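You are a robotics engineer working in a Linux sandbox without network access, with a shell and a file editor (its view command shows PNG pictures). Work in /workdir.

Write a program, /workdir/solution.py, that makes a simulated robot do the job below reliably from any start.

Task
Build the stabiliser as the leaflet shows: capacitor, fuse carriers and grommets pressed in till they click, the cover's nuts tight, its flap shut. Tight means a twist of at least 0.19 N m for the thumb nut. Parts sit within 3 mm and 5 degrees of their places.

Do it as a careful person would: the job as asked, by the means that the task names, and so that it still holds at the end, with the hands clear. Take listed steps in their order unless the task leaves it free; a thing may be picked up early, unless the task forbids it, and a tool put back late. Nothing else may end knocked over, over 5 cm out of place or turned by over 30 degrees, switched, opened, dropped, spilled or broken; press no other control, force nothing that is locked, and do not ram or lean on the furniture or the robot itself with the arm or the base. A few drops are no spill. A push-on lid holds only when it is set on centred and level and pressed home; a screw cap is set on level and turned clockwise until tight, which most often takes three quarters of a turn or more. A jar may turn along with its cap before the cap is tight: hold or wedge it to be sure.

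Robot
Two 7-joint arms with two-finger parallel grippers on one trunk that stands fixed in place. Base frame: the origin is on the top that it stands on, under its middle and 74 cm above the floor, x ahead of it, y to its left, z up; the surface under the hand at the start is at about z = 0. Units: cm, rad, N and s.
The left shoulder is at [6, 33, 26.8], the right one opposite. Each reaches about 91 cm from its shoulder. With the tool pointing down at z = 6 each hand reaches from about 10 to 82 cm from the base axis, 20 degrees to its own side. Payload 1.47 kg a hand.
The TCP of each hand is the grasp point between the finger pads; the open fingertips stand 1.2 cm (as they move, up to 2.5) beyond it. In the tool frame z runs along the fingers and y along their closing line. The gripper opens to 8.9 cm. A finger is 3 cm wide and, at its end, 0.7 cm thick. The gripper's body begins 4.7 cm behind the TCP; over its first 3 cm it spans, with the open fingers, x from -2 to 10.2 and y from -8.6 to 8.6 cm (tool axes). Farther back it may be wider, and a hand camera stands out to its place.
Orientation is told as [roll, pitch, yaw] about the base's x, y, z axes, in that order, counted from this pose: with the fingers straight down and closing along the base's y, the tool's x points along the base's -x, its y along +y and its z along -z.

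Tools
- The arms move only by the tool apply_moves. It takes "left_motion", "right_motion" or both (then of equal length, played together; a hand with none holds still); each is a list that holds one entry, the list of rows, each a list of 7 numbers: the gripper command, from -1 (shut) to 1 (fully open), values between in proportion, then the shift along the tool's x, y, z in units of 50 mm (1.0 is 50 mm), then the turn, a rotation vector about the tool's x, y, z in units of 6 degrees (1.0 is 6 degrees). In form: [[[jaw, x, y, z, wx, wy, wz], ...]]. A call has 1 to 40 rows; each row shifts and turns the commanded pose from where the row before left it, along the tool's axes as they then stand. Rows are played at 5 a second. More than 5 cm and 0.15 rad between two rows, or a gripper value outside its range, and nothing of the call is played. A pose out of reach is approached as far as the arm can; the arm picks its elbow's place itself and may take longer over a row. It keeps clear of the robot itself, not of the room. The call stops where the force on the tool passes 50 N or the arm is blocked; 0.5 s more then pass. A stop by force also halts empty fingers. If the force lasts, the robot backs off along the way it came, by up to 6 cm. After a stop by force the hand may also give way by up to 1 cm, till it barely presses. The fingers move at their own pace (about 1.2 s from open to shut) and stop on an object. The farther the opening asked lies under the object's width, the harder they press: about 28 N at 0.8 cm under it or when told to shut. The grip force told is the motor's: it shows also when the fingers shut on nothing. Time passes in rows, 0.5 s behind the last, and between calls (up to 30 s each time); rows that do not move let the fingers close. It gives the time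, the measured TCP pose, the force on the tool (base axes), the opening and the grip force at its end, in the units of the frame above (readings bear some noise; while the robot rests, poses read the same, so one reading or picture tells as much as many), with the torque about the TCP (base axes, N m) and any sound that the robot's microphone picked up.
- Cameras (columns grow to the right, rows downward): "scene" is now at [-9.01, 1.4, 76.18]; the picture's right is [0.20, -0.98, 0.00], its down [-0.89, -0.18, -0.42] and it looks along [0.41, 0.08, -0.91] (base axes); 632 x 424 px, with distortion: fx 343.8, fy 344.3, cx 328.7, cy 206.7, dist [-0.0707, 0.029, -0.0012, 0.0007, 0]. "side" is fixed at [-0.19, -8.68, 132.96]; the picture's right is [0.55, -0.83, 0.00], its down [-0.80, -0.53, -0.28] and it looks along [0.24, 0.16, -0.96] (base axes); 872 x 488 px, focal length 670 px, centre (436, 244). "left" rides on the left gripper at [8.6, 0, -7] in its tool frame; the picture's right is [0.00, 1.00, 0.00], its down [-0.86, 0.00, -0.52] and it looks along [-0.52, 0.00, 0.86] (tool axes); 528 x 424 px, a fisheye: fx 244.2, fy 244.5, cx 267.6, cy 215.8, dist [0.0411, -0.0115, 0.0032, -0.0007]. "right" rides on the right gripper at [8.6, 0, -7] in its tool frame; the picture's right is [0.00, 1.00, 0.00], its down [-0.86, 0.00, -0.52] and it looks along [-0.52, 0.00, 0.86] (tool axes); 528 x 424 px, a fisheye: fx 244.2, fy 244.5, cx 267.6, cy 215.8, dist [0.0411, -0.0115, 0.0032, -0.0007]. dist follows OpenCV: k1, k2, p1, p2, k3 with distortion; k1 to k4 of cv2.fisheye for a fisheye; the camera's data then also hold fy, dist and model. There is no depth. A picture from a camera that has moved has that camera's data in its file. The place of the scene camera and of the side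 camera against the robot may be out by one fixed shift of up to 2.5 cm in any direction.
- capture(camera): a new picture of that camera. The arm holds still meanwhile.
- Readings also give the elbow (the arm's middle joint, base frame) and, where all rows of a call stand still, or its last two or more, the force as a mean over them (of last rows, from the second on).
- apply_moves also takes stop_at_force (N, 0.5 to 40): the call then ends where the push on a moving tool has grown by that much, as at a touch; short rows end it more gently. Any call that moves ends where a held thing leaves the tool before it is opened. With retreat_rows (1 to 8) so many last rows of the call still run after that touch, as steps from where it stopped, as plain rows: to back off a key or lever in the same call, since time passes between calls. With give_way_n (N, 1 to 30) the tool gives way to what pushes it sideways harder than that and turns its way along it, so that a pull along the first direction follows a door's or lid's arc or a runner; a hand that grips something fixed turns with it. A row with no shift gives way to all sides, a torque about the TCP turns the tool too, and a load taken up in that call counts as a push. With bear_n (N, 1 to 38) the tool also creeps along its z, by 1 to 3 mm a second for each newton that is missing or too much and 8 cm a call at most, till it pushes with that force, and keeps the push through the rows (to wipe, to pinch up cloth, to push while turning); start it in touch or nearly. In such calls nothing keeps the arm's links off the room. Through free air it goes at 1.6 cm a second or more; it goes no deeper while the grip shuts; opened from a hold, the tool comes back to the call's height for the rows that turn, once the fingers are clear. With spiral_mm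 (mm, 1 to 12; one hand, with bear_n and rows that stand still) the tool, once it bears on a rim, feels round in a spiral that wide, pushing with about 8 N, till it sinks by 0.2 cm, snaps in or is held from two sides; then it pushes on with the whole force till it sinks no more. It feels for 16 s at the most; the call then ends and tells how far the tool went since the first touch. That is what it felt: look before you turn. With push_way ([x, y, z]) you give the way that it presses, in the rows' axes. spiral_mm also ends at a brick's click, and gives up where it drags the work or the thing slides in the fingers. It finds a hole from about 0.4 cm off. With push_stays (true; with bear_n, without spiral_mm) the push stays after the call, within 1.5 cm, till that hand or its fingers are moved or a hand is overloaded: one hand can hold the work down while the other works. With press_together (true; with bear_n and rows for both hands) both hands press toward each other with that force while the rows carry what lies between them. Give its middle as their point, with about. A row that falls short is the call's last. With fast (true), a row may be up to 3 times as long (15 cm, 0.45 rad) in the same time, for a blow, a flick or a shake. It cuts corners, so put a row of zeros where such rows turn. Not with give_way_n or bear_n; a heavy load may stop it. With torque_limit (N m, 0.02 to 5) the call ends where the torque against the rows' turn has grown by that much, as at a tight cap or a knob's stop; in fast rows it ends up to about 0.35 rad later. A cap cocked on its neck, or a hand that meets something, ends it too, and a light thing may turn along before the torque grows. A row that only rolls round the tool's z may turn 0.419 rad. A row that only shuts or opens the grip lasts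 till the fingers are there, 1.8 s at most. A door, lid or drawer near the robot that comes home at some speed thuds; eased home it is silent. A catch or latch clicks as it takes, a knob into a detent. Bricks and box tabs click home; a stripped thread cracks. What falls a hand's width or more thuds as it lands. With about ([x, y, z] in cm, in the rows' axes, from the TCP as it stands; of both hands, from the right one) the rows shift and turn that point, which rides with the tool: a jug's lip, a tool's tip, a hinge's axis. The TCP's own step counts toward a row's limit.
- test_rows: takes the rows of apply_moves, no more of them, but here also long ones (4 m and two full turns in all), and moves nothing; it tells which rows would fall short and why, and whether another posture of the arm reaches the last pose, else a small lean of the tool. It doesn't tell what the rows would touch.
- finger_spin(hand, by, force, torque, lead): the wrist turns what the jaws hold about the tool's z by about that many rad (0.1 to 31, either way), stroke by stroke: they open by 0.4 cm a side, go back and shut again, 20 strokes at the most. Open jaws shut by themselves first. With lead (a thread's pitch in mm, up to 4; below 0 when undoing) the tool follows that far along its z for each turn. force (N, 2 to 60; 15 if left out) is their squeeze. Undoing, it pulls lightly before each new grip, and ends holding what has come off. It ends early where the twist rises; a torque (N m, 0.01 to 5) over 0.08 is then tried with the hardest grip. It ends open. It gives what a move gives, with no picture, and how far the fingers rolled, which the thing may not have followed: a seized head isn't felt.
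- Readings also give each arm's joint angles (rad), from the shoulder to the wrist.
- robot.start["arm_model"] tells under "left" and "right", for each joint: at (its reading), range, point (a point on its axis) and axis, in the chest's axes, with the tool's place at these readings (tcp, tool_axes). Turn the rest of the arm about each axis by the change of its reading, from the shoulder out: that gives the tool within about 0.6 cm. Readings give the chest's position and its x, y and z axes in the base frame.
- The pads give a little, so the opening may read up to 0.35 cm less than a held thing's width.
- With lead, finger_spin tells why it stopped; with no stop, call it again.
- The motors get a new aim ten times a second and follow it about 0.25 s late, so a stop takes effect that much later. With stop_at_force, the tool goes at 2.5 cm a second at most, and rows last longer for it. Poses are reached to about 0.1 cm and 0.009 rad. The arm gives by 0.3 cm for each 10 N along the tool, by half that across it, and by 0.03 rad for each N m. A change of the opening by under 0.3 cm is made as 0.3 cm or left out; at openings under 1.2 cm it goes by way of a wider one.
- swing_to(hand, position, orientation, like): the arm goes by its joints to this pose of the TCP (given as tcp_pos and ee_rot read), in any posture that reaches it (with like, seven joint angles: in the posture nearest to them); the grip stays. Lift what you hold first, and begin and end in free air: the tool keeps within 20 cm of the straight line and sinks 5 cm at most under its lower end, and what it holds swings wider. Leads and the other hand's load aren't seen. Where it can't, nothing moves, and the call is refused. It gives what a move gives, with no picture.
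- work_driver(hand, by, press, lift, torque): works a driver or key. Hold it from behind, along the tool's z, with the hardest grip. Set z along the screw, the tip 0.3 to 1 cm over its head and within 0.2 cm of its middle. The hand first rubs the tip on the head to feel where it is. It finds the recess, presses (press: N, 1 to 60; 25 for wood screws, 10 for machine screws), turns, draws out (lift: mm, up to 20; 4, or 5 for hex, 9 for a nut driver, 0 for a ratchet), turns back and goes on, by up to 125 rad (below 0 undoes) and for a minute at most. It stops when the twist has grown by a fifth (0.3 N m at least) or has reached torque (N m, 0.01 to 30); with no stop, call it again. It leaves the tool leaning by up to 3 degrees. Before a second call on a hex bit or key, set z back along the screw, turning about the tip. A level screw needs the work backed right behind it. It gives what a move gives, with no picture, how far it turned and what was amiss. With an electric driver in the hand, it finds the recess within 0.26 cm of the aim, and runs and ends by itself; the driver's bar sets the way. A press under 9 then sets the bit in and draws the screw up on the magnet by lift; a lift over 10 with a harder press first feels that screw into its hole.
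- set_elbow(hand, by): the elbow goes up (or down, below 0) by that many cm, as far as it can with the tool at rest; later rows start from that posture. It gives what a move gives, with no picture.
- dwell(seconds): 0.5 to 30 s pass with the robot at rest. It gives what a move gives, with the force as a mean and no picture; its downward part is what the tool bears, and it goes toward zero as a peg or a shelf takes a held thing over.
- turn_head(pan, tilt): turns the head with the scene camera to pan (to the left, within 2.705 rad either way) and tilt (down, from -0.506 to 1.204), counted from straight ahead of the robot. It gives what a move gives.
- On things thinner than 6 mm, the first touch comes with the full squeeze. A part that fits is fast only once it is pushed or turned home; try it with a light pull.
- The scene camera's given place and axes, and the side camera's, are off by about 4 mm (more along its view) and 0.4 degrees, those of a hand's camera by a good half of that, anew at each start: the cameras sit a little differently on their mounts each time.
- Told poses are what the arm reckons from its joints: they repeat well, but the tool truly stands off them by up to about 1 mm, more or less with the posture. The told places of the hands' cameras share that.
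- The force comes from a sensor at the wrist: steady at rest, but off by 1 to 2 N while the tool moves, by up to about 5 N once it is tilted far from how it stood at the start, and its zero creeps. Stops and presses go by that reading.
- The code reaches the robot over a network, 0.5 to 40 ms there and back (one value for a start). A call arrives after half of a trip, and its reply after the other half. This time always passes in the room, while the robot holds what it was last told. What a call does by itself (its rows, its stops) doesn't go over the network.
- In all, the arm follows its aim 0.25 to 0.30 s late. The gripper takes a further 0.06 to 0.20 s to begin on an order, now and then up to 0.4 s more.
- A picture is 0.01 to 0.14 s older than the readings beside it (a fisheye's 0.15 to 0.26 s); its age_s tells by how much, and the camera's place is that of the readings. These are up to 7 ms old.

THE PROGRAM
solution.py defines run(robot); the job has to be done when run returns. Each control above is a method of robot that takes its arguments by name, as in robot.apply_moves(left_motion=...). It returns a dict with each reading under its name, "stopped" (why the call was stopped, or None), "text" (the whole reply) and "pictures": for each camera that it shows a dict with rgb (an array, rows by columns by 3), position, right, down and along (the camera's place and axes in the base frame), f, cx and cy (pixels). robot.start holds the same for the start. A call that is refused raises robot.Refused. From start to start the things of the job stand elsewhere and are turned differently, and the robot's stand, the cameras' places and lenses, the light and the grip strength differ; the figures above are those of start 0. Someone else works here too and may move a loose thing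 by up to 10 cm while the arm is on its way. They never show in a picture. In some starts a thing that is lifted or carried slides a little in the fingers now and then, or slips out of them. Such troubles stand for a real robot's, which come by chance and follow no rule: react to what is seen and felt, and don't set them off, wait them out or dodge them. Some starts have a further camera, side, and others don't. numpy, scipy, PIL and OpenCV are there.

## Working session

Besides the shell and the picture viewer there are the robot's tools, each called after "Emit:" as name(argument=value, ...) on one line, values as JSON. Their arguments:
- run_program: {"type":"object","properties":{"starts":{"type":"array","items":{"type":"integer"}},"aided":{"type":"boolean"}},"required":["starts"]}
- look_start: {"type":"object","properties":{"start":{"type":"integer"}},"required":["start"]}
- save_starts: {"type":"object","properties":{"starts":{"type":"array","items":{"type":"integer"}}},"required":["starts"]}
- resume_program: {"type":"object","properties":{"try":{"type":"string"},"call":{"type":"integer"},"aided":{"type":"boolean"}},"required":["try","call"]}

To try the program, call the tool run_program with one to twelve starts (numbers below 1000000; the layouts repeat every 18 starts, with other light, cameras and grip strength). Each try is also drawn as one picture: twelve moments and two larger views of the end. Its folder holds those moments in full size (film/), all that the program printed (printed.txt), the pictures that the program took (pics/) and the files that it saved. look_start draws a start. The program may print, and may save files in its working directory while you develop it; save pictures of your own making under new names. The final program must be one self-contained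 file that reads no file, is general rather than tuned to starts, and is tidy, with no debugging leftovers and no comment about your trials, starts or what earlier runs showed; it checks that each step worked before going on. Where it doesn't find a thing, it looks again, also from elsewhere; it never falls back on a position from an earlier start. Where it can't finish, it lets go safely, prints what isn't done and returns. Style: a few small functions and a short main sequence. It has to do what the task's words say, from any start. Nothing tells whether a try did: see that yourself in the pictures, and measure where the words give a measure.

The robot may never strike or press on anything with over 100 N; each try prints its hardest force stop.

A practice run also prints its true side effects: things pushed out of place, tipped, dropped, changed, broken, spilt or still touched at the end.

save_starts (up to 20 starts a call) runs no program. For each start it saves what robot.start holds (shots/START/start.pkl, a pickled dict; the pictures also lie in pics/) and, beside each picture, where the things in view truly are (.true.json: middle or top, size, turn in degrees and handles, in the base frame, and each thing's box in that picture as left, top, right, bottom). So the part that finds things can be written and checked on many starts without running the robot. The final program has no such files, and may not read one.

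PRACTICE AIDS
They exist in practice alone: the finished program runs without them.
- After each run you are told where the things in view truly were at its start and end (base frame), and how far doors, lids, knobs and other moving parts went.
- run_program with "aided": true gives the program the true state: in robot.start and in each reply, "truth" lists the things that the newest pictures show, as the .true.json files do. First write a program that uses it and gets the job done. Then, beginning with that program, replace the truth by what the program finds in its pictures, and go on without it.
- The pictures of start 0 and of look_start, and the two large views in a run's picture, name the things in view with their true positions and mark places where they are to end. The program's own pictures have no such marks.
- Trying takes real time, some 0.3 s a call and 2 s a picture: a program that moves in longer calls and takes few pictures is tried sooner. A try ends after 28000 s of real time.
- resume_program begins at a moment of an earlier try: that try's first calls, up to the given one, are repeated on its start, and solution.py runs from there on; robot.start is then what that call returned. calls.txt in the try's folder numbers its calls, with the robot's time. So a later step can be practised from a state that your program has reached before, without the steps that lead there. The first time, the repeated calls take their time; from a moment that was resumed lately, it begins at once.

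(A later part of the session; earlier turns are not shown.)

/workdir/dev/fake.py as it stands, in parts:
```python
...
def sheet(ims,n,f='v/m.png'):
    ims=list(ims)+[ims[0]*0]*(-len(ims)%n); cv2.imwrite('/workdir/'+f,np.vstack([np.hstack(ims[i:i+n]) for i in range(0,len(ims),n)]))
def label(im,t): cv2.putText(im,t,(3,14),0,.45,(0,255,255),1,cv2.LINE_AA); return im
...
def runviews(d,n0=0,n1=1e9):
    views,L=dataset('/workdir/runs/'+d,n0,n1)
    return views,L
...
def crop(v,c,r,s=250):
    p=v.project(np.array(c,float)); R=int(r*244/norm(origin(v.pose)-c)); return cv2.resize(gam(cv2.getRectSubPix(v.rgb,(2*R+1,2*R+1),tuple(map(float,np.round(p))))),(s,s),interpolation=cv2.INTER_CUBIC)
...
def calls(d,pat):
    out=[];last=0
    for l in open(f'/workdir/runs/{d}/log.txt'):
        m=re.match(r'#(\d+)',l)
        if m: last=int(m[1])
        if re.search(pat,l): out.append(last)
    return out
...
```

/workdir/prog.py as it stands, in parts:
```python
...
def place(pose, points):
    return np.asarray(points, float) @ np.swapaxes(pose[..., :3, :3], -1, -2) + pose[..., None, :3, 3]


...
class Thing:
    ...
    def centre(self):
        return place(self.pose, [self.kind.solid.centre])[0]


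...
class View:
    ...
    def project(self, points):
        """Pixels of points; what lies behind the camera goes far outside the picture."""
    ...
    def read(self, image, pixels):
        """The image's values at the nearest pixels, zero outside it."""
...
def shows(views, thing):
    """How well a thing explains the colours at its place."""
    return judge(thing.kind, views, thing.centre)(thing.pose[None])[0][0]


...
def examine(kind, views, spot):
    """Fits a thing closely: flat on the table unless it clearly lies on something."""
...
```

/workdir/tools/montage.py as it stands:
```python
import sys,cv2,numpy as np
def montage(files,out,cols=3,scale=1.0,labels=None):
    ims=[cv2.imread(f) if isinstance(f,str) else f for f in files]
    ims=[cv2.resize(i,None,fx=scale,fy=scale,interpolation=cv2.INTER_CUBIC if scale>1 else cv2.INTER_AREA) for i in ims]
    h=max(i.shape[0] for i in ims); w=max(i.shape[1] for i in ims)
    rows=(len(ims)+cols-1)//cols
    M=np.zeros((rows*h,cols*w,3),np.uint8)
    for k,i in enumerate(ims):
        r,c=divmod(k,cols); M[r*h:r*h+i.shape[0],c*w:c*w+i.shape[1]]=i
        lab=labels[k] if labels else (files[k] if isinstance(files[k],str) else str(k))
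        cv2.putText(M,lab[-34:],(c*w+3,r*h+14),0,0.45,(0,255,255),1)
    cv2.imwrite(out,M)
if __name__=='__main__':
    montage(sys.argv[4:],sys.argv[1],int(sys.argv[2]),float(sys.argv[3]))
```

```bash
cd /workdir; sed -i 's/SITS|CAUGHT/SITS|RAKED|CAUGHT/; s/s\/.\*SITS\/sits\/;/s\/.*SITS\/sits\/; s\/.*RAKED\/RAKE\/;/' tools/lg; tools/lg 040 2400 | sed 's/!NoWay no arm can get there<first_of/NW/g; s/sits False;//g; s/!the [a-z ]* is wedged in the case<fetch;//g; s/the fingers met something<grasp/met/g'
```

```text
#### 040_start4017
press_in capacitor call 4;MOVE;!the fingers missed the capacitor<grasp;incase none;DROP u=[_9.8__0.4_12._]
NW;snatch 3.5;o 0.26 +
inspect  call 293
press_in fuse carrier call 299;NW;snatch 6.0;!the part slipped<take x2;DROP u=[_0.___2.4_13._]
incase [-7.27 -0.91  5.2 ];NW;snatch 5.3;o 1.23 b1.21 s0.66 +
inspect  call 501
press_in fuse carrier call 507;!nw;NW;snatch 7.9;DROP u=[-2.7__1.2_13._]
incase [-5.74  3.06  4.15];NW;snatch inf;NW;incase [-5.62  3.02  4.33];RAKE;incase [-5.3   3.48  2.6 ];NW;snatch inf;NW;MOVE;incase [-5.18  3.91  2.54];NW;snatch inf;NW;incase [-5.38  3.46  2.58];RAKE;MOVE;incase [-5.46  3.65  2.66];NW;snatch inf;NW;incase [-5.49  3.65  2.62];NW;snatch inf;NW;MOVE;incase [-5.6   3.39  2.57];RAKE;incase [-5.79  3.67  3.01];NW;snatch 8.9;!the part slipped<take;!NoWay the arm met something<travel;MOVE;!the case is not where it was<locate;Stopped: the case is not where it was. Not done: fuse carrier 2, flap.;== END call 1289 mem 362;

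#### 040_start4018
press_in capacitor call 4;DROP u=[_5.7__1.8_12.1]
incase [6.53 3.03 4.9 ];NW;snatch inf;NW;incase [6.61 3.06 4.9 ];RAKE;incase [6.92 0.8  3.73];NW;snatch 7.7;!met;incase [6.64 1.17 3.74];NW;snatch inf;NW;incase [6.91 0.85 3.64];RAKE;MOVE;incase [7.   0.79 3.94];NW;snatch 7.5;!met;incase [7.14 0.57 3.78];NW;snatch 7.0;!the capacitor has moved<pick;MOVE;incase [7.06 0.69 3.65];RAKE;incase [7.03 0.73 3.83];NW;snatch 7.1;!met;incase [6.9  0.72 3.93];NW;snatch 6.4;!the capacitor has moved<pick;Stopped: the capacitor has moved. Not done: capacitor, flap.;== END call 695 mem 355;

#### 040_start4020
press_in capacitor call 4;MOVE;DROP u=[_3.5__2.7_12._]
incase [3.53 2.51 7.55];NW;snatch 3.0;o 1.31 b0.10 +
inspect  call 210
<lambda>  call 216;== END call 218 mem 300;

#### 040_start4021
press_in capacitor call 4;!the part slipped<take;incase none;o 1.31 b0.14 +
inspect  call 145
press_in fuse carrier call 151;DROP u=[-1.2__1.8_13._]
incase [-1.48  1.86  5.31];NW;snatch 4.6;o 0.59 +;push
inspect  call 288
press_in fuse carrier call 294;o 0.62 +
<lambda>  call 341;== END call 343 mem 326;

#### 040_start4022
press_in capacitor call 4;MOVE;o 0.29 +
press_in fuse carrier call 129;!the part slipped<take x2;REF it found no way there; no;DROP u=[_0.8_-0.9_13._]
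incase [ 1.27 -1.9   3.03];NW;snatch 6.0;!the part slipped<take;NW;snatch 2.7;REF it found no way there; no x8;!nw;NW;incase [ 1.49 -2.19  3.04];RAKE;REF it found no way there; no;o 1.23 b1.23 s0.66 +
inspect  call 503
press_in fuse carrier call 509;incase [ 1.7  -2.31  3.05];NW;snatch 5.3;DROP u=[-5.7_-0.6_13._]
incase [-5.78  0.45  5.2 ];NW;snatch 5.0;o 1.06 b0.95 s0.51 +
inspect  call 711
<lambda>  call 717;== END call 719 mem 350;

#### 040_start4023
press_in capacitor call 4;DROP u=[_3.9__5.3_12.1]
incase none;o 0.25 +
inspect  call 166
<lambda>  call 172;== END call 174 mem 297;

#### 040_start4025
press_in capacitor call 4;MOVE;DROP u=[_6.1_-0.__12._]
incase [ 4.44 -1.42  3.08];NW;snatch 7.3;!met;MOVE;incase [ 4.65 -1.88  2.94];RAKE;incase [ 4.38 -2.03  2.81];NW;snatch 6.8;NW;snatch 3.6;!the capacitor has moved<pick;NW;snatch 3.5;!the capacitor has moved<pick;incase none;!the capacitor has moved<pick;!the capacitor has moved<pick;incase none;!the capacitor has moved<pick;!the capacitor has moved<pick;incase none;!the capacitor has moved<pick;!the capacitor has moved<pick;Stopped: the capacitor has moved. Not done: capacitor, fuse carrier 1, flap.;== END call 766 mem 350;

#### 040_start4026
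press_in capacitor call 4;!the fingers missed the capacitor<grasp;incase none;DROP u=[_4.9__0.4_12._]
incase none;!no capacitor is to be seen<find;incase none;!no capacitor is to be seen<find;MOVE;incase none;!no capacitor is to be seen<find;incase none;!no capacitor is to be seen<find;incase none;!no capacitor is to be seen<find;incase none;!no capacitor is to be seen<find;incase none;!no capacitor is to be seen<find;incase none;!no capacitor is to be seen<find;incase none;!no capacitor is to be seen<find;Stopped: no capacitor is to be seen. Not done: capacitor, fuse carrier 1, flap.;== END call 727 mem 345;

#### 040_start4027
press_in capacitor call 4;MOVE;DROP u=[_6.6__1.5_12._]
incase [ 4.29 -2.12  3.44];NW;snatch 3.3;o 0.21 +
inspect  call 208
press_in fuse carrier call 214;DROP u=[-0.6_-0.7_13._]
incase [-8.23  3.07  3.1 ];NW;snatch inf;NW;o 0.58 +
inspect  call 385
<lambda>  call 391;== END call 393 mem 343;
```

```bash
cd /workdir; grep -n "capacitor has moved" -B9 runs/040_start4025/log.txt | grep -E "refine|choose|SNATCH|TROUBLE|swing|match" | cut -c1-200 | head -24; cat > /tmp/t7.py <<'E'
from fake import *
ims=[]
for d in ('040_start4025','038_start4011'):
  for n in calls(d,'capacitor has moved')[:4]:
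    views,L=runviews(d,n-22,n); v=views[-1]
    t=[t for u in views for t in u.truth if t['name']=='capacitor'][-1]
    ims.append(label(crop(v,t['centre'],6,300),str(n)))
    vs=[u for u in views if u.caller=='look'][-2:]
    th=examine(capacitor,vs,np.array(t['centre']))
    if th:
        print(d,n,t['centre'],th.centre,th.pose[2,:3],'shows',shows([v],th),[shows([u],th) for u in vs],'clear',v.read(v.clear,v.project(th.centre[None])))
        px=v.project(place(th.pose,[[0,0,z] for z in (.8,1.5,2.2,3,3.7)])+[0,0,1]); print(v.read(v.colour,px))
sheet(ims,4)
E
tools/py /tmp/t7.py; grep -n "SNATCH 8.9" -A22 runs/040_start4017/log.txt | cut -c1-170
```

```text
482-  match [0.1s] capacitor n=2 c=[41.01 -3.86  1.37] up=[-1.  0.  0.] q=0.73 s=[201, -41]
483-  match [0.3s] capacitor n=2 c=[40.96 -3.82  1.79] up=[-1.   -0.02 -0.03] q=0.71 s=[200, -8] raised
484-  refine [0.0s] capacitor c=[40.94 -3.98  1.37] yaw=-68.1 up=[-1.  0. -0.] share=0.39 moved=[-0.07 -0.12 -0.  ] [-0.  -0.  -1.9] truth [40.9, -4.0, 1.4] yaw 75.0 tilt 90
485-  choose [13.4s] 6.4 right w2.76 lean45 cam0.7 [41. -4.  0.]; 6.8 left w2.76 lean45 cam0.7 [41. -4.  0.]
486-#368 swing r t=688.1 p=[38.85, -3.38, 10.13] F=[-0.1, -0.1, 0.2] w=3.73 dq=0.13 q=[ 1.12  0.09 -0.13  2.47 -1.25  0.78 -0.84]   
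490:  TROUBLE Trouble the capacitor has moved < ['pick', 'fetch', 'press_in']
589-  match [0.1s] capacitor n=2 c=[40.98 -3.96  1.37] up=[-1.  0.  0.] q=0.78 s=[214, -27]
590-  match [0.3s] capacitor n=2 c=[40.96 -3.95  1.47] up=[-1.   -0.05 -0.01] q=0.76 s=[212, 5] raised
591-  refine [0.0s] capacitor c=[40.95 -4.01  1.37] yaw=-97.9 up=[-1.  0. -0.] share=0.40 moved=[-0.03 -0.05 -0.  ] [-0.   0.  -1.3] truth [40.9, -4.1, 1.4] yaw 75.0 tilt 90
592-  choose [13.6s] 6.8 right w2.76 lean45 cam0.7 [41. -4.  0.]; 6.9 left w2.76 lean45 cam0.7 [41. -4.  0.]
593-#442 swing l t=852.3 p=[38.95, -3.41, 10.12] F=[-0.3, 0.7, 0.4] w=3.68 dq=0.03 q=[ 0.49  0.13  0.42  2.44 -1.79  0.48 -0.89]   
597:  TROUBLE Trouble the capacitor has moved < ['pick', 'fetch', 'press_in']
670-  match [0.1s] capacitor n=2 c=[41.05 -4.01  1.37] up=[-1.  0.  0.] q=0.69 s=[189, -35]
671-  match [0.2s] capacitor n=2 c=[41.06 -4.    1.71] up=[-1.   -0.01  0.06] q=0.65 s=[188, 2] raised
672-  refine [0.0s] capacitor c=[40.97 -4.06  1.37] yaw=165.7 up=[-1.  0.  0.] share=0.45 moved=[-0.08 -0.05  0.  ] [ 0.   0.  -2.2] truth [40.9, -4.1, 1.4] yaw 75.0 tilt 90
673-  choose [12.1s] 6.4 right w2.76 lean45 cam0.7 [41. -4.  0.]; 6.9 left w2.76 lean45 cam0.7 [41. -4.  0.]
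674-#498 swing r t=957.9 p=[38.94, -3.53, 10.06] F=[-0.3, -0.2, -0.1] w=3.73 dq=0.03 q=[ 1.2   0.09 -0.21  2.48 -1.26  0.76 -0.85]   
678:  TROUBLE Trouble the capacitor has moved < ['pick', 'fetch', 'press_in']
739-  match [0.1s] capacitor n=2 c=[40.92 -3.96  1.37] up=[-1.  0.  0.] q=0.71 s=[197, -27]
740-  match [0.3s] capacitor n=2 c=[41.   -4.03  1.6 ] up=[-1.    0.09 -0.01] q=0.69 s=[193, 17] raised
741-  refine [0.0s] capacitor c=[40.94 -4.08  1.37] yaw=-12.7 up=[-1.  0.  0.] share=0.43 moved=[ 0.03 -0.12 -0.  ] [-0.  -0.   0.5] truth [40.9, -4.1, 1.4] yaw 75.0 tilt 90
742-  choose [13.0s] 6.5 right w2.76 lean45 cam0.7 [41. -4.  0.]; 6.8 left w2.76 lean45 cam0.7 [41. -4.  0.]
743-#542 swing r t=1047.8 p=[35.29, 6.36, 20.19] F=[-0.2, 0.2, -0.2] w=3.73 dq=0.20 q=[ 0.84 -0.    0.21  2.18 -0.45  0.85  0.79]   
744-#543 swing r t=1050.3 p=[38.91, -3.5, 10.14] F=[-0.4, -0.1, -0.1] w=3.73 dq=0.12 q=[ 1.12  0.09 -0.13  2.47 -1.26  0.78 -0.84]   
040_start4025 371 [40.9, -4.0, 1.4] [40.94 -3.99  1.37] [-1.  0. -0.] shows 0.08706069581439078 [np.float64(0.7099570438779633), np.float64(0.7189400809151786)] clear [ True]
[[ 0.12 -0.25 -0.33  0.  ]
 [ 0.08 -0.26 -0.34  0.  ]
 [ 0.02 -0.26 -0.34  0.  ]
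 [ 0.44 -0.19 -0.1   0.  ]
 [ 0.51 -0.16 -0.04  0.  ]]
040_start4025 445 [40.9, -4.1, 1.4] [41.   -4.02  1.37] [-1.  0. -0.] shows 0.08640903554279128 [np.float64(0.7455953325544085), np.float64(0.7105145826407359)] clear [ True]
[[ 0.05 -0.25 -0.38  0.  ]
 [ 0.04 -0.26 -0.39  0.  ]
 [-0.05 -0.27 -0.4   0.  ]
 [ 0.46 -0.19 -0.13  0.  ]
 [ 0.66 -0.16 -0.06  0.  ]]
040_start4025 501 [40.9, -4.1, 1.4] [40.97 -4.06  1.37] [-1. -0. -0.] shows 0.08296549292000983 [np.float64(0.7514739238040548), np.float64(0.5573030577765571)] clear [ True]
[[ 0.54 -0.16 -0.03  0.  ]
 [ 0.41 -0.19 -0.11  0.  ]
 [ 0.02 -0.25 -0.33  0.  ]
 [ 0.09 -0.26 -0.33  0.  ]
 [ 0.12 -0.25 -0.33  0.  ]]
040_start4025 546 [40.9, -4.1, 1.4] [40.95 -4.08  1.37] [-1. -0. -0.] shows 0.07356599920812977 [np.float64(0.6797263605131519), np.float64(0.6169714376229007)] clear [ True]
[[ 0.11 -0.26 -0.32  0.  ]
 [ 0.08 -0.25 -0.32  0.  ]
 [-0.01 -0.25 -0.32  0.  ]
 [ 0.37 -0.19 -0.11  0.  ]
 [ 0.54 -0.15 -0.02  0.  ]]
038_start4011 127 [34.3, 13.3, 1.4] [34.23 13.28  1.37] [-1.  0.  0.] shows 0.09827705501585968 [np.float64(0.6250660487583706), np.float64(0.6212643021387412)] clear [ True]
[[-0.17 -0.19 -0.54  0.  ]
 [-0.13 -0.19 -0.51  0.  ]
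 [-0.19 -0.21 -0.52  0.  ]
 [ 0.23 -0.21 -0.23  0.  ]
 [ 0.34 -0.13 -0.02  0.  ]]
038_start4011 177 [34.3, 13.3, 1.4] [34.22 13.27  1.37] [-1. -0. -0.] shows 0.09845716036283053 [np.float64(0.6296135808380556), np.float64(0.5981538500104632)] clear [ True]
[[ 0.25 -0.1  -0.01  0.  ]
 [ 0.09 -0.21 -0.29  0.  ]
 [-0.15 -0.21 -0.48  0.  ]
 [-0.18 -0.17 -0.55  0.  ]
 [-0.16 -0.21 -0.53  0.  ]]
038_start4011 229 [34.3, 13.3, 1.4] [34.24 13.32  1.37] [-1.  0.  0.] shows 0.07031188377967247 [np.float64(0.6495934885444371), np.float64(0.6167707170758928)] clear [ True]
[[-0.01 -0.18 -0.57  0.  ]
 [ 0.   -0.2  -0.57  0.  ]
 [-0.03 -0.21 -0.55  0.  ]
 [ 0.08 -0.24 -0.39  0.  ]
 [ 0.53 -0.12 -0.03  0.  ]]
1656:  snatches [14.3s] SNATCH 8.9 right w4.1; 9.2 right w4.1; 9.5 left w4.1
1657-#1185 swing r t=2258.4 p=[18.47, 4.72, 12.18] F=[-0.9, -0.5, 0.4] w=2.23 dq=0.12 q=[ 1.13 -0.08  0.12  2.46  0.01  0.76 -0.86]   
1658-#1186 apply r t=2260.2 p=[18.48, 4.72, 12.19] F=[-0.8, -0.6, 0.2] w=5.04    
1659-#1187 dwell r t=2261.2 p=[18.48, 4.72, 12.19] F=[-0.8, -0.5, -0.1] w=5.04  {'seconds': 0.5}  
1660-#1188 capture right (2520s)
1661-#1189 apply r t=2263.0 p=[18.54, 4.72, 10.19] F=[-0.8, -0.7, 0.4] w=5.04    
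1662-#1190 apply r t=2265.8 p=[18.53, 4.73, 5.25] F=[-0.6, -0.3, 0.4] w=5.04  {'stop_at_force': 8}  
1663-#1191 apply r t=2267.8 p=[18.55, 4.71, 5.29] F=[0.8, -2.2, 0.8] w=3.8    
1664-#1192 apply r t=2269.7 p=[18.5, 4.68, 12.23] F=[-1.8, -2.0, -10.0] w=1.4    
1665-#1193 swing r t=2271.2 p=[27.6, 2.5, 12.2] F=[-0.7, -2.2, -8.0] w=1.36 dq=0.06 q=[ 0.99 -0.    0.05  2.37 -0.03  0.8  -0.79]  STOP stopped (right hand): the held thi
1666-  TROUBLE Trouble the part slipped < ['take', 'swing', 'travel']
1667-#1194 apply r t=2272.8 p=[27.47, 2.37, 16.03] F=[-0.7, -0.5, -14.3] w=1.36    
1668-#1195 swing r t=2275.1 p=[32.94, -23.02, 47.86] F=[-0.7, -0.5, -14.4] w=1.36 dq=0.02 q=[-0.   -0.48  0.23  1.73  0.08  1.92 -1.51]   
1669-#1196 swing r t=2277.2 p=[25.98, -33.0, 50.01] F=[-0.9, -0.5, -14.6] w=1.36 dq=0.05 q=[-0.52 -0.73  0.21  1.8   0.15  2.06 -1.86]   
1670-#1197 swing l t=2279.7 p=[23.03, 10.57, 24.17] F=[0.5, -1.2, 0.7] w=0.0 dq=0.05 q=[ 1.08 -0.66  0.13  2.61 -0.34  1.26  1.81]   
1671-#1198 dwell r t=2280.7 p=[26.01, -32.98, 50.05] F=[-0.9, -0.5, -14.2] w=1.36  {'seconds': 0.5}  
1672-#1199 capture left (2550s)
1673-#1200 swing l t=2282.8 p=[40.09, 38.23, 24.22] F=[0.2, -1.5, 0.8] w=0.0 dq=0.01 q=[ 0.09 -0.6  -0.04  2.62 -0.46  0.99  1.33]   
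1674-#1201 dwell r t=2283.8 p=[26.02, -32.97, 50.05] F=[-0.8, -0.5, -14.2] w=1.36  {'seconds': 0.5}  
1675-#1202 capture left (2556s)
1676-#1203 swing l t=2286.1 p=[24.52, 32.11, 24.2] F=[0.3, -1.3, 0.5] w=0.0 dq=0.01 q=[-0.46 -0.82  0.53  2.57  0.13  1.65  2.46]   
1677-#1204 dwell r t=2287.1 p=[26.02, -32.98, 50.05] F=[-0.7, -0.6, -14.2] w=1.36  {'seconds': 0.5}  
1678-#1205 capture left (2563s)
```

View /workdir/v/m.png

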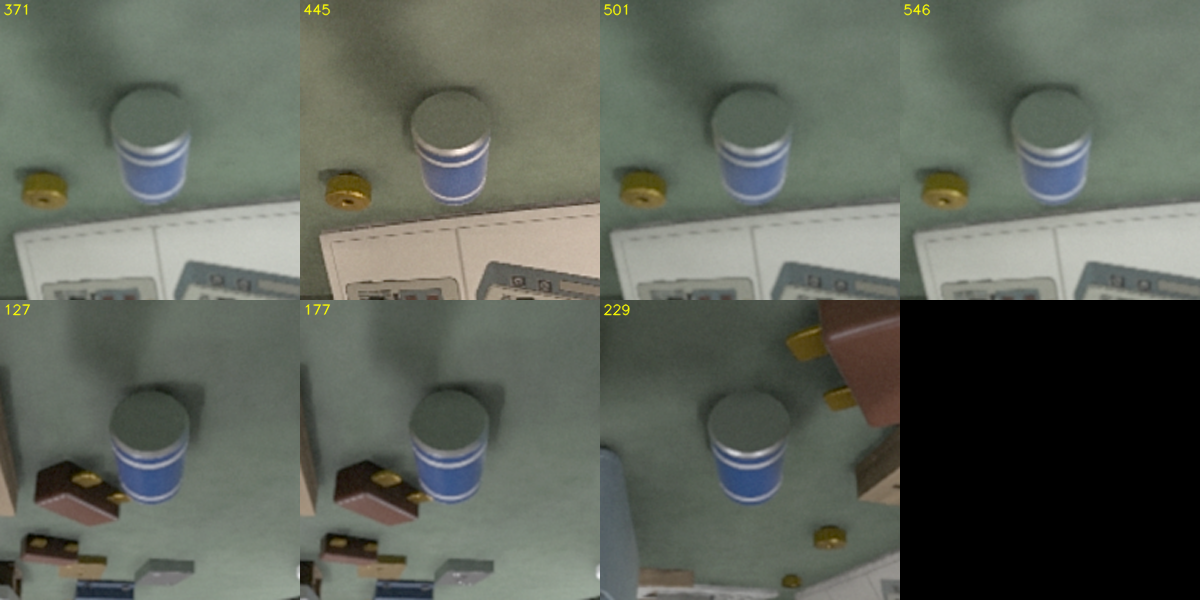

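```bash
cd /workdir && wc -l src/*.py && cat src/h_handle.py
```

```text
  187 src/a_shapes.py
   94 src/b_parts.py
  111 src/c_pictures.py
  157 src/d_fitting.py
  126 src/e_room.py
  241 src/f_arm.py
  190 src/g_look.py
  287 src/h_handle.py
  248 src/i_job.py
 1641 total
# ---------------------------------------------------------------------------- picking and placing

RISE, PLAY = 7, 1.0
# How far a fit may move a part that is held: if it slides in the fingers, it slides down.
SAG = np.array([0.03, 0.03, 0.4, 0.005, 0.005, 0.005])


def access(arm, tools, opening, graze=0):
    """Costs and postures for coming straight down to these poses of the tool, which may graze things by so much."""
    cost, joints = np.full(len(tools), np.inf), np.zeros((len(tools), 7))
    balls, gaps = gripper(opening).balls(), np.full(len(tools), 3.0)
    free = (tools[:, 2, 2] < -0.45) & (abs(tools[:, 2, 1]) < 0.3)
    for z in (0, 1.5, 4):
        gaps[free] = np.minimum(gaps[free], arm.room.gap(place(shift(z=z) @ tools[free], balls[:, :3]), balls[:, 3]))
        free &= gaps > -graze
    if free.any():
        joints[free], cost[free] = arm.postures(shift(z=RISE) @ tools[free], tools[free])
    return cost + np.interp(gaps, [-1, 0, 0.6], [14, 1.8, 0]) + 2 * (1 + tools[:, 2, 2]), joints


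def holding_costs(arms, kind, poses):
    """The cost of holding a part at each of the poses, by arm and by way of holding it."""
    return np.array([[access(arm, chain(poses, kind.turns, grip), width + PLAY)[0].reshape(len(poses), -1).min(1)
                      for width, grip in kind.holds] for arm in arms])


def free_patches(room, kind):
    """Up to three places on the table with room for a part and the fingers, not too near to the robot."""
    patches = FLOOR[40:96:8, 112:212:8].reshape(-1, 3)
    busy = room.height > 0
    busy |= room.unit.kind.solid.distance(place(inv(room.unit.pose), FLOOR + [0, 0, 0.1])) < 1
    space = ndimage.distance_transform_edt(~busy)[40:96:8, 112:212:8].ravel() * CELL
    cramp = np.maximum(26 - np.min([norm(patches[:, :2] - solid.centre[:2], axis=1) for solid in room.fixtures], 0), 0)
    merit, chosen = np.minimum(space, kind.size + 8) - 0.05 * norm(patches - MIDDLE, axis=1) - 0.4 * cramp, []
    for k in np.argsort(-merit):
        if not chosen or space[k] > kind.size + 1 and all(norm(patches[k] - other) > 10 for other in chosen):
            chosen.append(patches[k])
    return shift(*np.transpose(chosen[:3]))


def lowered(part):
    """The pose of a part that lies as this one does, but on the table and over the origin."""
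    balls = part.kind.solid.balls()
    return shift(*-part.centre[:2], (balls[:, 3] - place(part.pose, balls[:, :3])[:, 2]).max()) @ part.pose


def seating_costs(arms, kind, seat):
    return holding_costs(arms, kind, seat[None]) + np.array([kind.fit_cost(grip) for _, grip in kind.holds])[:, None]


def stopovers(arms, part, seat):
    """Poses on the table in which to grip a part anew: by turns as it lies now and in its stands.

    Returns them with the costs of holding it there and of getting it from there to its seat."""
    kind, seating = part.kind, seating_costs(arms, part.kind, seat)
    if np.isinf(seating.min()):
        raise Trouble(f"there is no room to put in the {kind.name}")
    poses = chain(free_patches(arms[0].room, kind), around(8), [lowered(part), *kind.stands])
    staging = holding_costs(arms, kind, poses)
    onward = (staging + seating).min((0, 1))
    for _ in range(2):
        onward = np.minimum(onward, (staging + (staging + onward).min(2, keepdims=True)).min((0, 1)) + 2)
    return poses, staging, onward


def choose(arms, part, seat):
    """The ways to hold a part, cheapest first, each with where to set it down if it cannot go straight to its seat."""
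    kind = part.kind
    picking = holding_costs(arms, kind, part.pose[None])
    total, targets = picking + seating_costs(arms, kind, seat), [None]
    if total.min() > 9:
        poses, staging, onward = stopovers(arms, part, seat)
        total, targets = np.concatenate([total, picking + staging + onward + 2], 2), targets + list(poses)
    ranked = sorted(np.ndindex(total.shape[:2]), key=lambda index: total[index].min())
    return [(total[a, k].min(), arms[a], kind.holds[k], targets[total[a, k].argmin()]) for a, k in ranked[:4] if np.isfinite(total[a, k].min())]


def snatches(arms, part, seat, graze):
    """Ways to get any hold on a part in a tight spot, just to lay it where it is easier to grip.

    The pads have to cover its centre, unless it has long flat sides, and must not close on anything in the case."""
    unit, balls, ways = arms[0].room.unit, part.kind.solid.balls(), []
    points = place(part.pose, balls[:, :3]) - part.centre
    depth, least = (balls[:, 3] - points[:, 2]).max(), -0.7 if part.kind is carrier else 0.15
    poses, _, onward = stopovers(arms, part, seat)
    poses, onward = poses[::len(part.kind.stands) + 1], onward[::len(part.kind.stands) + 1]
    targets = poses[onward <= onward.min() + 4]
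    leans = np.array([0, -20, 20, -33, 33, -45, 45])
    slant = np.sin(np.radians(leans))
    tips = chain(shift(z=np.linspace(0.35 - depth, depth - 0.7, 3)), shift([0, -0.6, 0.6, -1.1, 1.1, -1.6, 1.6]),
                 shift(-0.8 * slant, 0, 1.5 * abs(slant)) @ turn("y", leans))
    for heading, arm in itertools.product(around(24), arms):
        width = 2 * (abs(points @ heading[:3, 1]) + balls[:, 3]).max()
        if width < OPEN - 2 * PLAY:
            tools = chain(shift(*part.centre) @ heading, tips, DOWN @ shift(z=-fingertip(width)))
            inside = place(inv(tools), [part.centre])[:, 0]
            bites = np.array([1.5 - abs(inside[:, 0]), fingertip(width) - inside[:, 2]])
            cost = access(arm, tools, width + PLAY, graze)[0] + np.where(bites > least, 2 * np.maximum(0.8 - bites, 0), np.inf).sum(0)
            pads = gripper(width - 0.6).balls()
            for k in np.flatnonzero(np.isfinite(cost)):
                if (unit.kind.solid.distance(place(inv(unit.pose) @ tools[k], pads[:, :3])) - pads[:, 3]).min() < -0.1:
                    cost[k] = np.inf
            ways.append((cost.min() + width, arm, (width, inv(part.pose) @ tools[cost.argmin()]), targets))
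    return sorted(ways, key=lambda way: way[0])[:10]


def approach(part, ways, turns, graze=0):
    """Brings a hand over a part in the best of the ways to hold it. Returns the arm, the width, the grip and the way's target."""
    plans = []
    for total, arm, (width, grip), target in ways:
        grips = turns @ grip
        cost, joints = access(arm, part.pose @ grips, width + PLAY, graze)
        plans += [(total + cost[k] - cost.min(), arm, shift(z=RISE) @ part.pose @ grips[k], joints[k], width, grips[k], target)
                  for k in np.argsort(cost)[:3] if np.isfinite(cost[k])]
    _, arm, _, _, *hold = first_of(plans)
    return arm, *hold


def grasp(arm, part, width, grip, exact=True):
    """Comes down on a part and shuts the fingers on it."""
    tool = part.pose @ grip
    arm.line(shift(z=RISE - 2) @ tool, width + PLAY, pause=4)
    if not arm.line(tool, pace=0.6, stop_at_force=8) and (exact or arm.pose[2, 3] > tool[2, 3] + 1):
        raise Trouble("the fingers met something")
    arm.grip(0)
    if abs(arm.width + 0.1 - width) > (0.35 if exact else width - 0.7):
        arm.grip(width + PLAY)
        raise Trouble(f"the fingers missed the {part.kind.name}")
    off = step_of(inv(arm.pose) @ tool) * [1, 0, 1, 0, 1, 0]
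    arm.held, arm.source = Thing(part.kind, nudge(off) @ inv(grip)), part


def caught(arm):
    """Whether the held part is a nut that has caught the thread of its stud, as a light pull shows."""
    if arm.held.kind is not nut:
        return False
    arm.line(shift(z=0.6) @ arm.pose, pace=0.1, pause=3)
    pull = arm.tare[2] - arm.force[2]
    if pull > 3:
        arm.line(shift(z=-0.6) @ arm.pose, pace=0.1)
    return pull > 3


def pick(arms, part, views, seat, exact):
    """Picks up a part, in one of its own holds if it can. Returns the arm, and where to set the part down if it has to be gripped anew."""
    room, kind = arms[0].room, part.kind
    try:
        arm, width, grip, target = approach(part, choose(arms, part, seat) if exact else [], kind.turns)
    except NoWay:
        exact, graze = False, 0.08 * room.setbacks
        arm, width, grip, target = approach(part, snatches(arms, part, seat, graze), around(1), graze)
    arm.grip(max(arm.width, width + PLAY))
    view = arm.picture().expect(room.unit)
    in_sight = view.read(view.clear, view.project(part.centre[None])) & ~room.hides(part.centre, origin(view.pose[None]))
    if in_sight[0] and shows([view], part) < 0.15:
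        raise Trouble(f"the {kind.name} has moved")
    pose = refine(kind, part.pose, [view] + views, LOOSE if part.raised else FLAT)[0] if exact else part.pose
    grasp(arm, Thing(kind, pose), width, grip, exact)
    if not exact and caught(arm):
        release(arm)
        raise Trouble("the nut is on its stud")
    for view in room.views:
        view.blank(kind.solid, pose, 0.4)
    arm.line(shift(z=RISE) @ arm.pose, pace=1.2)
    return arm, target


def carry(arm, poses, height, aside=0):
    """Carries the held part to a height over the handiest of these poses, which it returns.

    If there is room it stays so far aside, so that the camera sees past the part."""
    cost, hand, plans = access(arm, poses @ inv(arm.held.pose), arm.width + PLAY)[0], arm.hand(), []
    best = np.argsort(cost)[:6]
    tools = poses[best] @ inv(arm.held.pose)
    back = -tools[:, :2, 0] / norm(tools[:, :2, 0], axis=1, keepdims=True)
    for away in {aside, 0.6 * aside, 0}:
        goals = shift(*(away * back).T, height) @ tools
        joints, more = arm.postures(goals, shift(z=RISE) @ tools, tools)
        more[arm.room.gap(place(goals, hand[:, :3]), hand[:, 3]) < 0.3] = np.inf
        plans += zip(cost[best] + 0.3 * more + aside - away, [arm] * 6, goals, joints, poses[best])
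    return first_of(plans)[4]


def check_hold(arm):
    """Takes a picture and makes up for it if the held part has slid in the fingers. Returns that view, with the part blanked out."""
    view, held = arm.picture(), arm.held
    pose = arm.pose @ held.pose
    seen, share, _ = refine(held.kind, pose, [view], SAG, reaches=(9, 6, 3, 2))
    if share > 0.6:
        held.pose = inv(arm.pose) @ shift(z=seen[2, 3] - pose[2, 3]) @ pose
    elif share < 0.5 and held.kind is carrier and arm.room.setbacks < 2:
        raise Trouble("the fuse carrier sits askew in the fingers")
    view.blank(held.kind.solid, arm.pose @ held.pose, 0.4)
    return view


def release(arm):
    arm.held = None
    arm.grip(arm.width + PLAY)
    arm.line(shift(z=RISE + 2) @ arm.pose, pace=1.5)


def set_down(arm, poses):
    """Sets the held part down in one of these poses. Returns where its centre then is."""
    kind = arm.held.kind
    pose = carry(arm, chain(poses, kind.turns), RISE)
    arm.line(shift(z=1.5) @ pose @ inv(arm.held.pose), pace=0.6, stop_at_force=6)
    arm.line(shift(z=-2.2) @ arm.pose, pace=0.15, stop_at_force=3)
    release(arm)
    arm.room.mark(kind.solid, pose)
    return Thing(kind, pose).centre


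def rake(arms, part):
    """Presses the fingertips on a part that lies in the case, and drags it to where the floor of the case is clear."""
    room, plans, balls = arms[0].room, [], part.kind.solid.balls()
    top = (place(part.pose, balls[:, :3])[:, 2] + balls[:, 3]).max()
    tools = chain(shift(*part.centre[:2], top + fingertip(0)), shift([0, -0.5, 0.5, 0, 0], [0, 0, 0, -0.5, 0.5]), around(12), DOWN)
    for arm in arms:
        cost, joints = access(arm, tools, 0, 0.2)
        plans += zip(cost + norm(tools[:, :2, 3] - part.centre[:2], axis=1), [arm] * len(tools), shift(z=RISE) @ tools, joints, tools)
    _, arm, _, _, tool = first_of(plans)
    arm.grip(0)
    arm.line(shift(z=-1.5) @ tool, pace=0.3, stop_at_force=3)
    way = origin(room.unit.pose @ shift(3.5 + room.whim(), -2.3)) - part.centre
    bear(arm, 5, np.outer(np.linspace(0, 1, 25), way * [1, 1, 0]))
    arm.line(shift(z=RISE + 2) @ arm.pose)


def fetch(arms, kind, seat):
    """Gets a part of this kind into one of the hands, held so that it can go into its seat. Returns that arm.

    A part that has caused several setbacks is first moved elsewhere."""
    room, spot = arms[0].room, None
    for _ in range(7):
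        part, views = find(arms, kind, spot)
        inside = room.in_case(part.centre)
        if inside and kind not in (cover, nut) and room.setbacks % 3 == 2:
            rake(arms, part)
            raise Trouble(f"the {kind.name} is wedged in the case")
        exact = kind is cover or not (inside or room.setbacks == 4 and spot is None)
        arm, target = pick(arms, part, views, room.unit.pose @ seat, exact)
        if target is None:
            return arm
        spot = set_down(arm, target)
    raise Trouble(f"no grip suits the {kind.name}")


def bear(arm, force, track, **options):
    """Presses straight down with a steady force while the tool follows a track of offsets."""
    rows = [[-1, *step.tolist(), 0, 0, 0] for step in np.diff(track, axis=0) @ arm.pose[:3, :3] / 5]
    arm.take(arm.robot.apply_moves(**{arm.side + "_motion": [rows]}, bear_n=force, push_way=(-arm.pose[2, :3]).tolist(), **options))


def feel(arm, goal):
    """Lowers the held part towards its goal and, if it rests on a rim, bears down and then feels round. Tells whether it sank in there.

    A grommet cannot circle once it straddles the wall, so it is rubbed first across the wall and then along it."""
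    (rim, drop, force), axes = arm.held.kind.entry, arm.room.unit.pose[:3]
    zigzag = np.interp(np.arange(37), [0, 9, 27, 36], [0, 1, -1, 0])
    arm.line(shift(z=rim + 0.6) @ goal, pace=0.4, pause=3, stop_at_force=6)
    arm.line(shift(z=rim - drop - 0.5) @ goal, pace=0.1, stop_at_force=force)
    for search in ({}, {"spiral_mm": 4}, {"spiral_mm": 4}):
        short = arm.pose[2, 3] - goal[2, 3]
        if short < rim - drop:
            break
        if arm.held.kind is grommet:
            bear(arm, 5, np.outer(zigzag, 0.2 * axes[:, 1] if short > rim - 0.2 else 0.35 * axes[:, 0]))
        else:
            bear(arm, 9, np.zeros((9, 3)), **search)
    return arm.pose[2, 3] - goal[2, 3] < rim - drop and norm(arm.pose[:2, 3] - goal[:2, 3]) < 0.6


def offer(arm, seat):
    """Starts the held part into its seat. Returns the height that the tool has when the part is home."""
    unit, kind = arm.room.unit, arm.held.kind
    seat = inv(unit.pose) @ carry(arm, unit.pose @ seat @ kind.turns, RISE + 2, 0.5 * kind.size + 1)
    post = arm.pose
    for _ in range(3):
        locate(unit, [check_hold(arm)])
        goal = unit.pose @ seat @ inv(arm.held.pose)
        arm.line(shift(z=RISE + 2) @ goal)
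        if feel(arm, goal) or caught(arm):
            return goal[2, 3]
        arm.line(shift(z=goal[2, 3] + RISE + 2 - arm.pose[2, 3]) @ arm.pose, pace=0.6)
        arm.line(post)
    raise Trouble(f"the {kind.name} does not go in")
```

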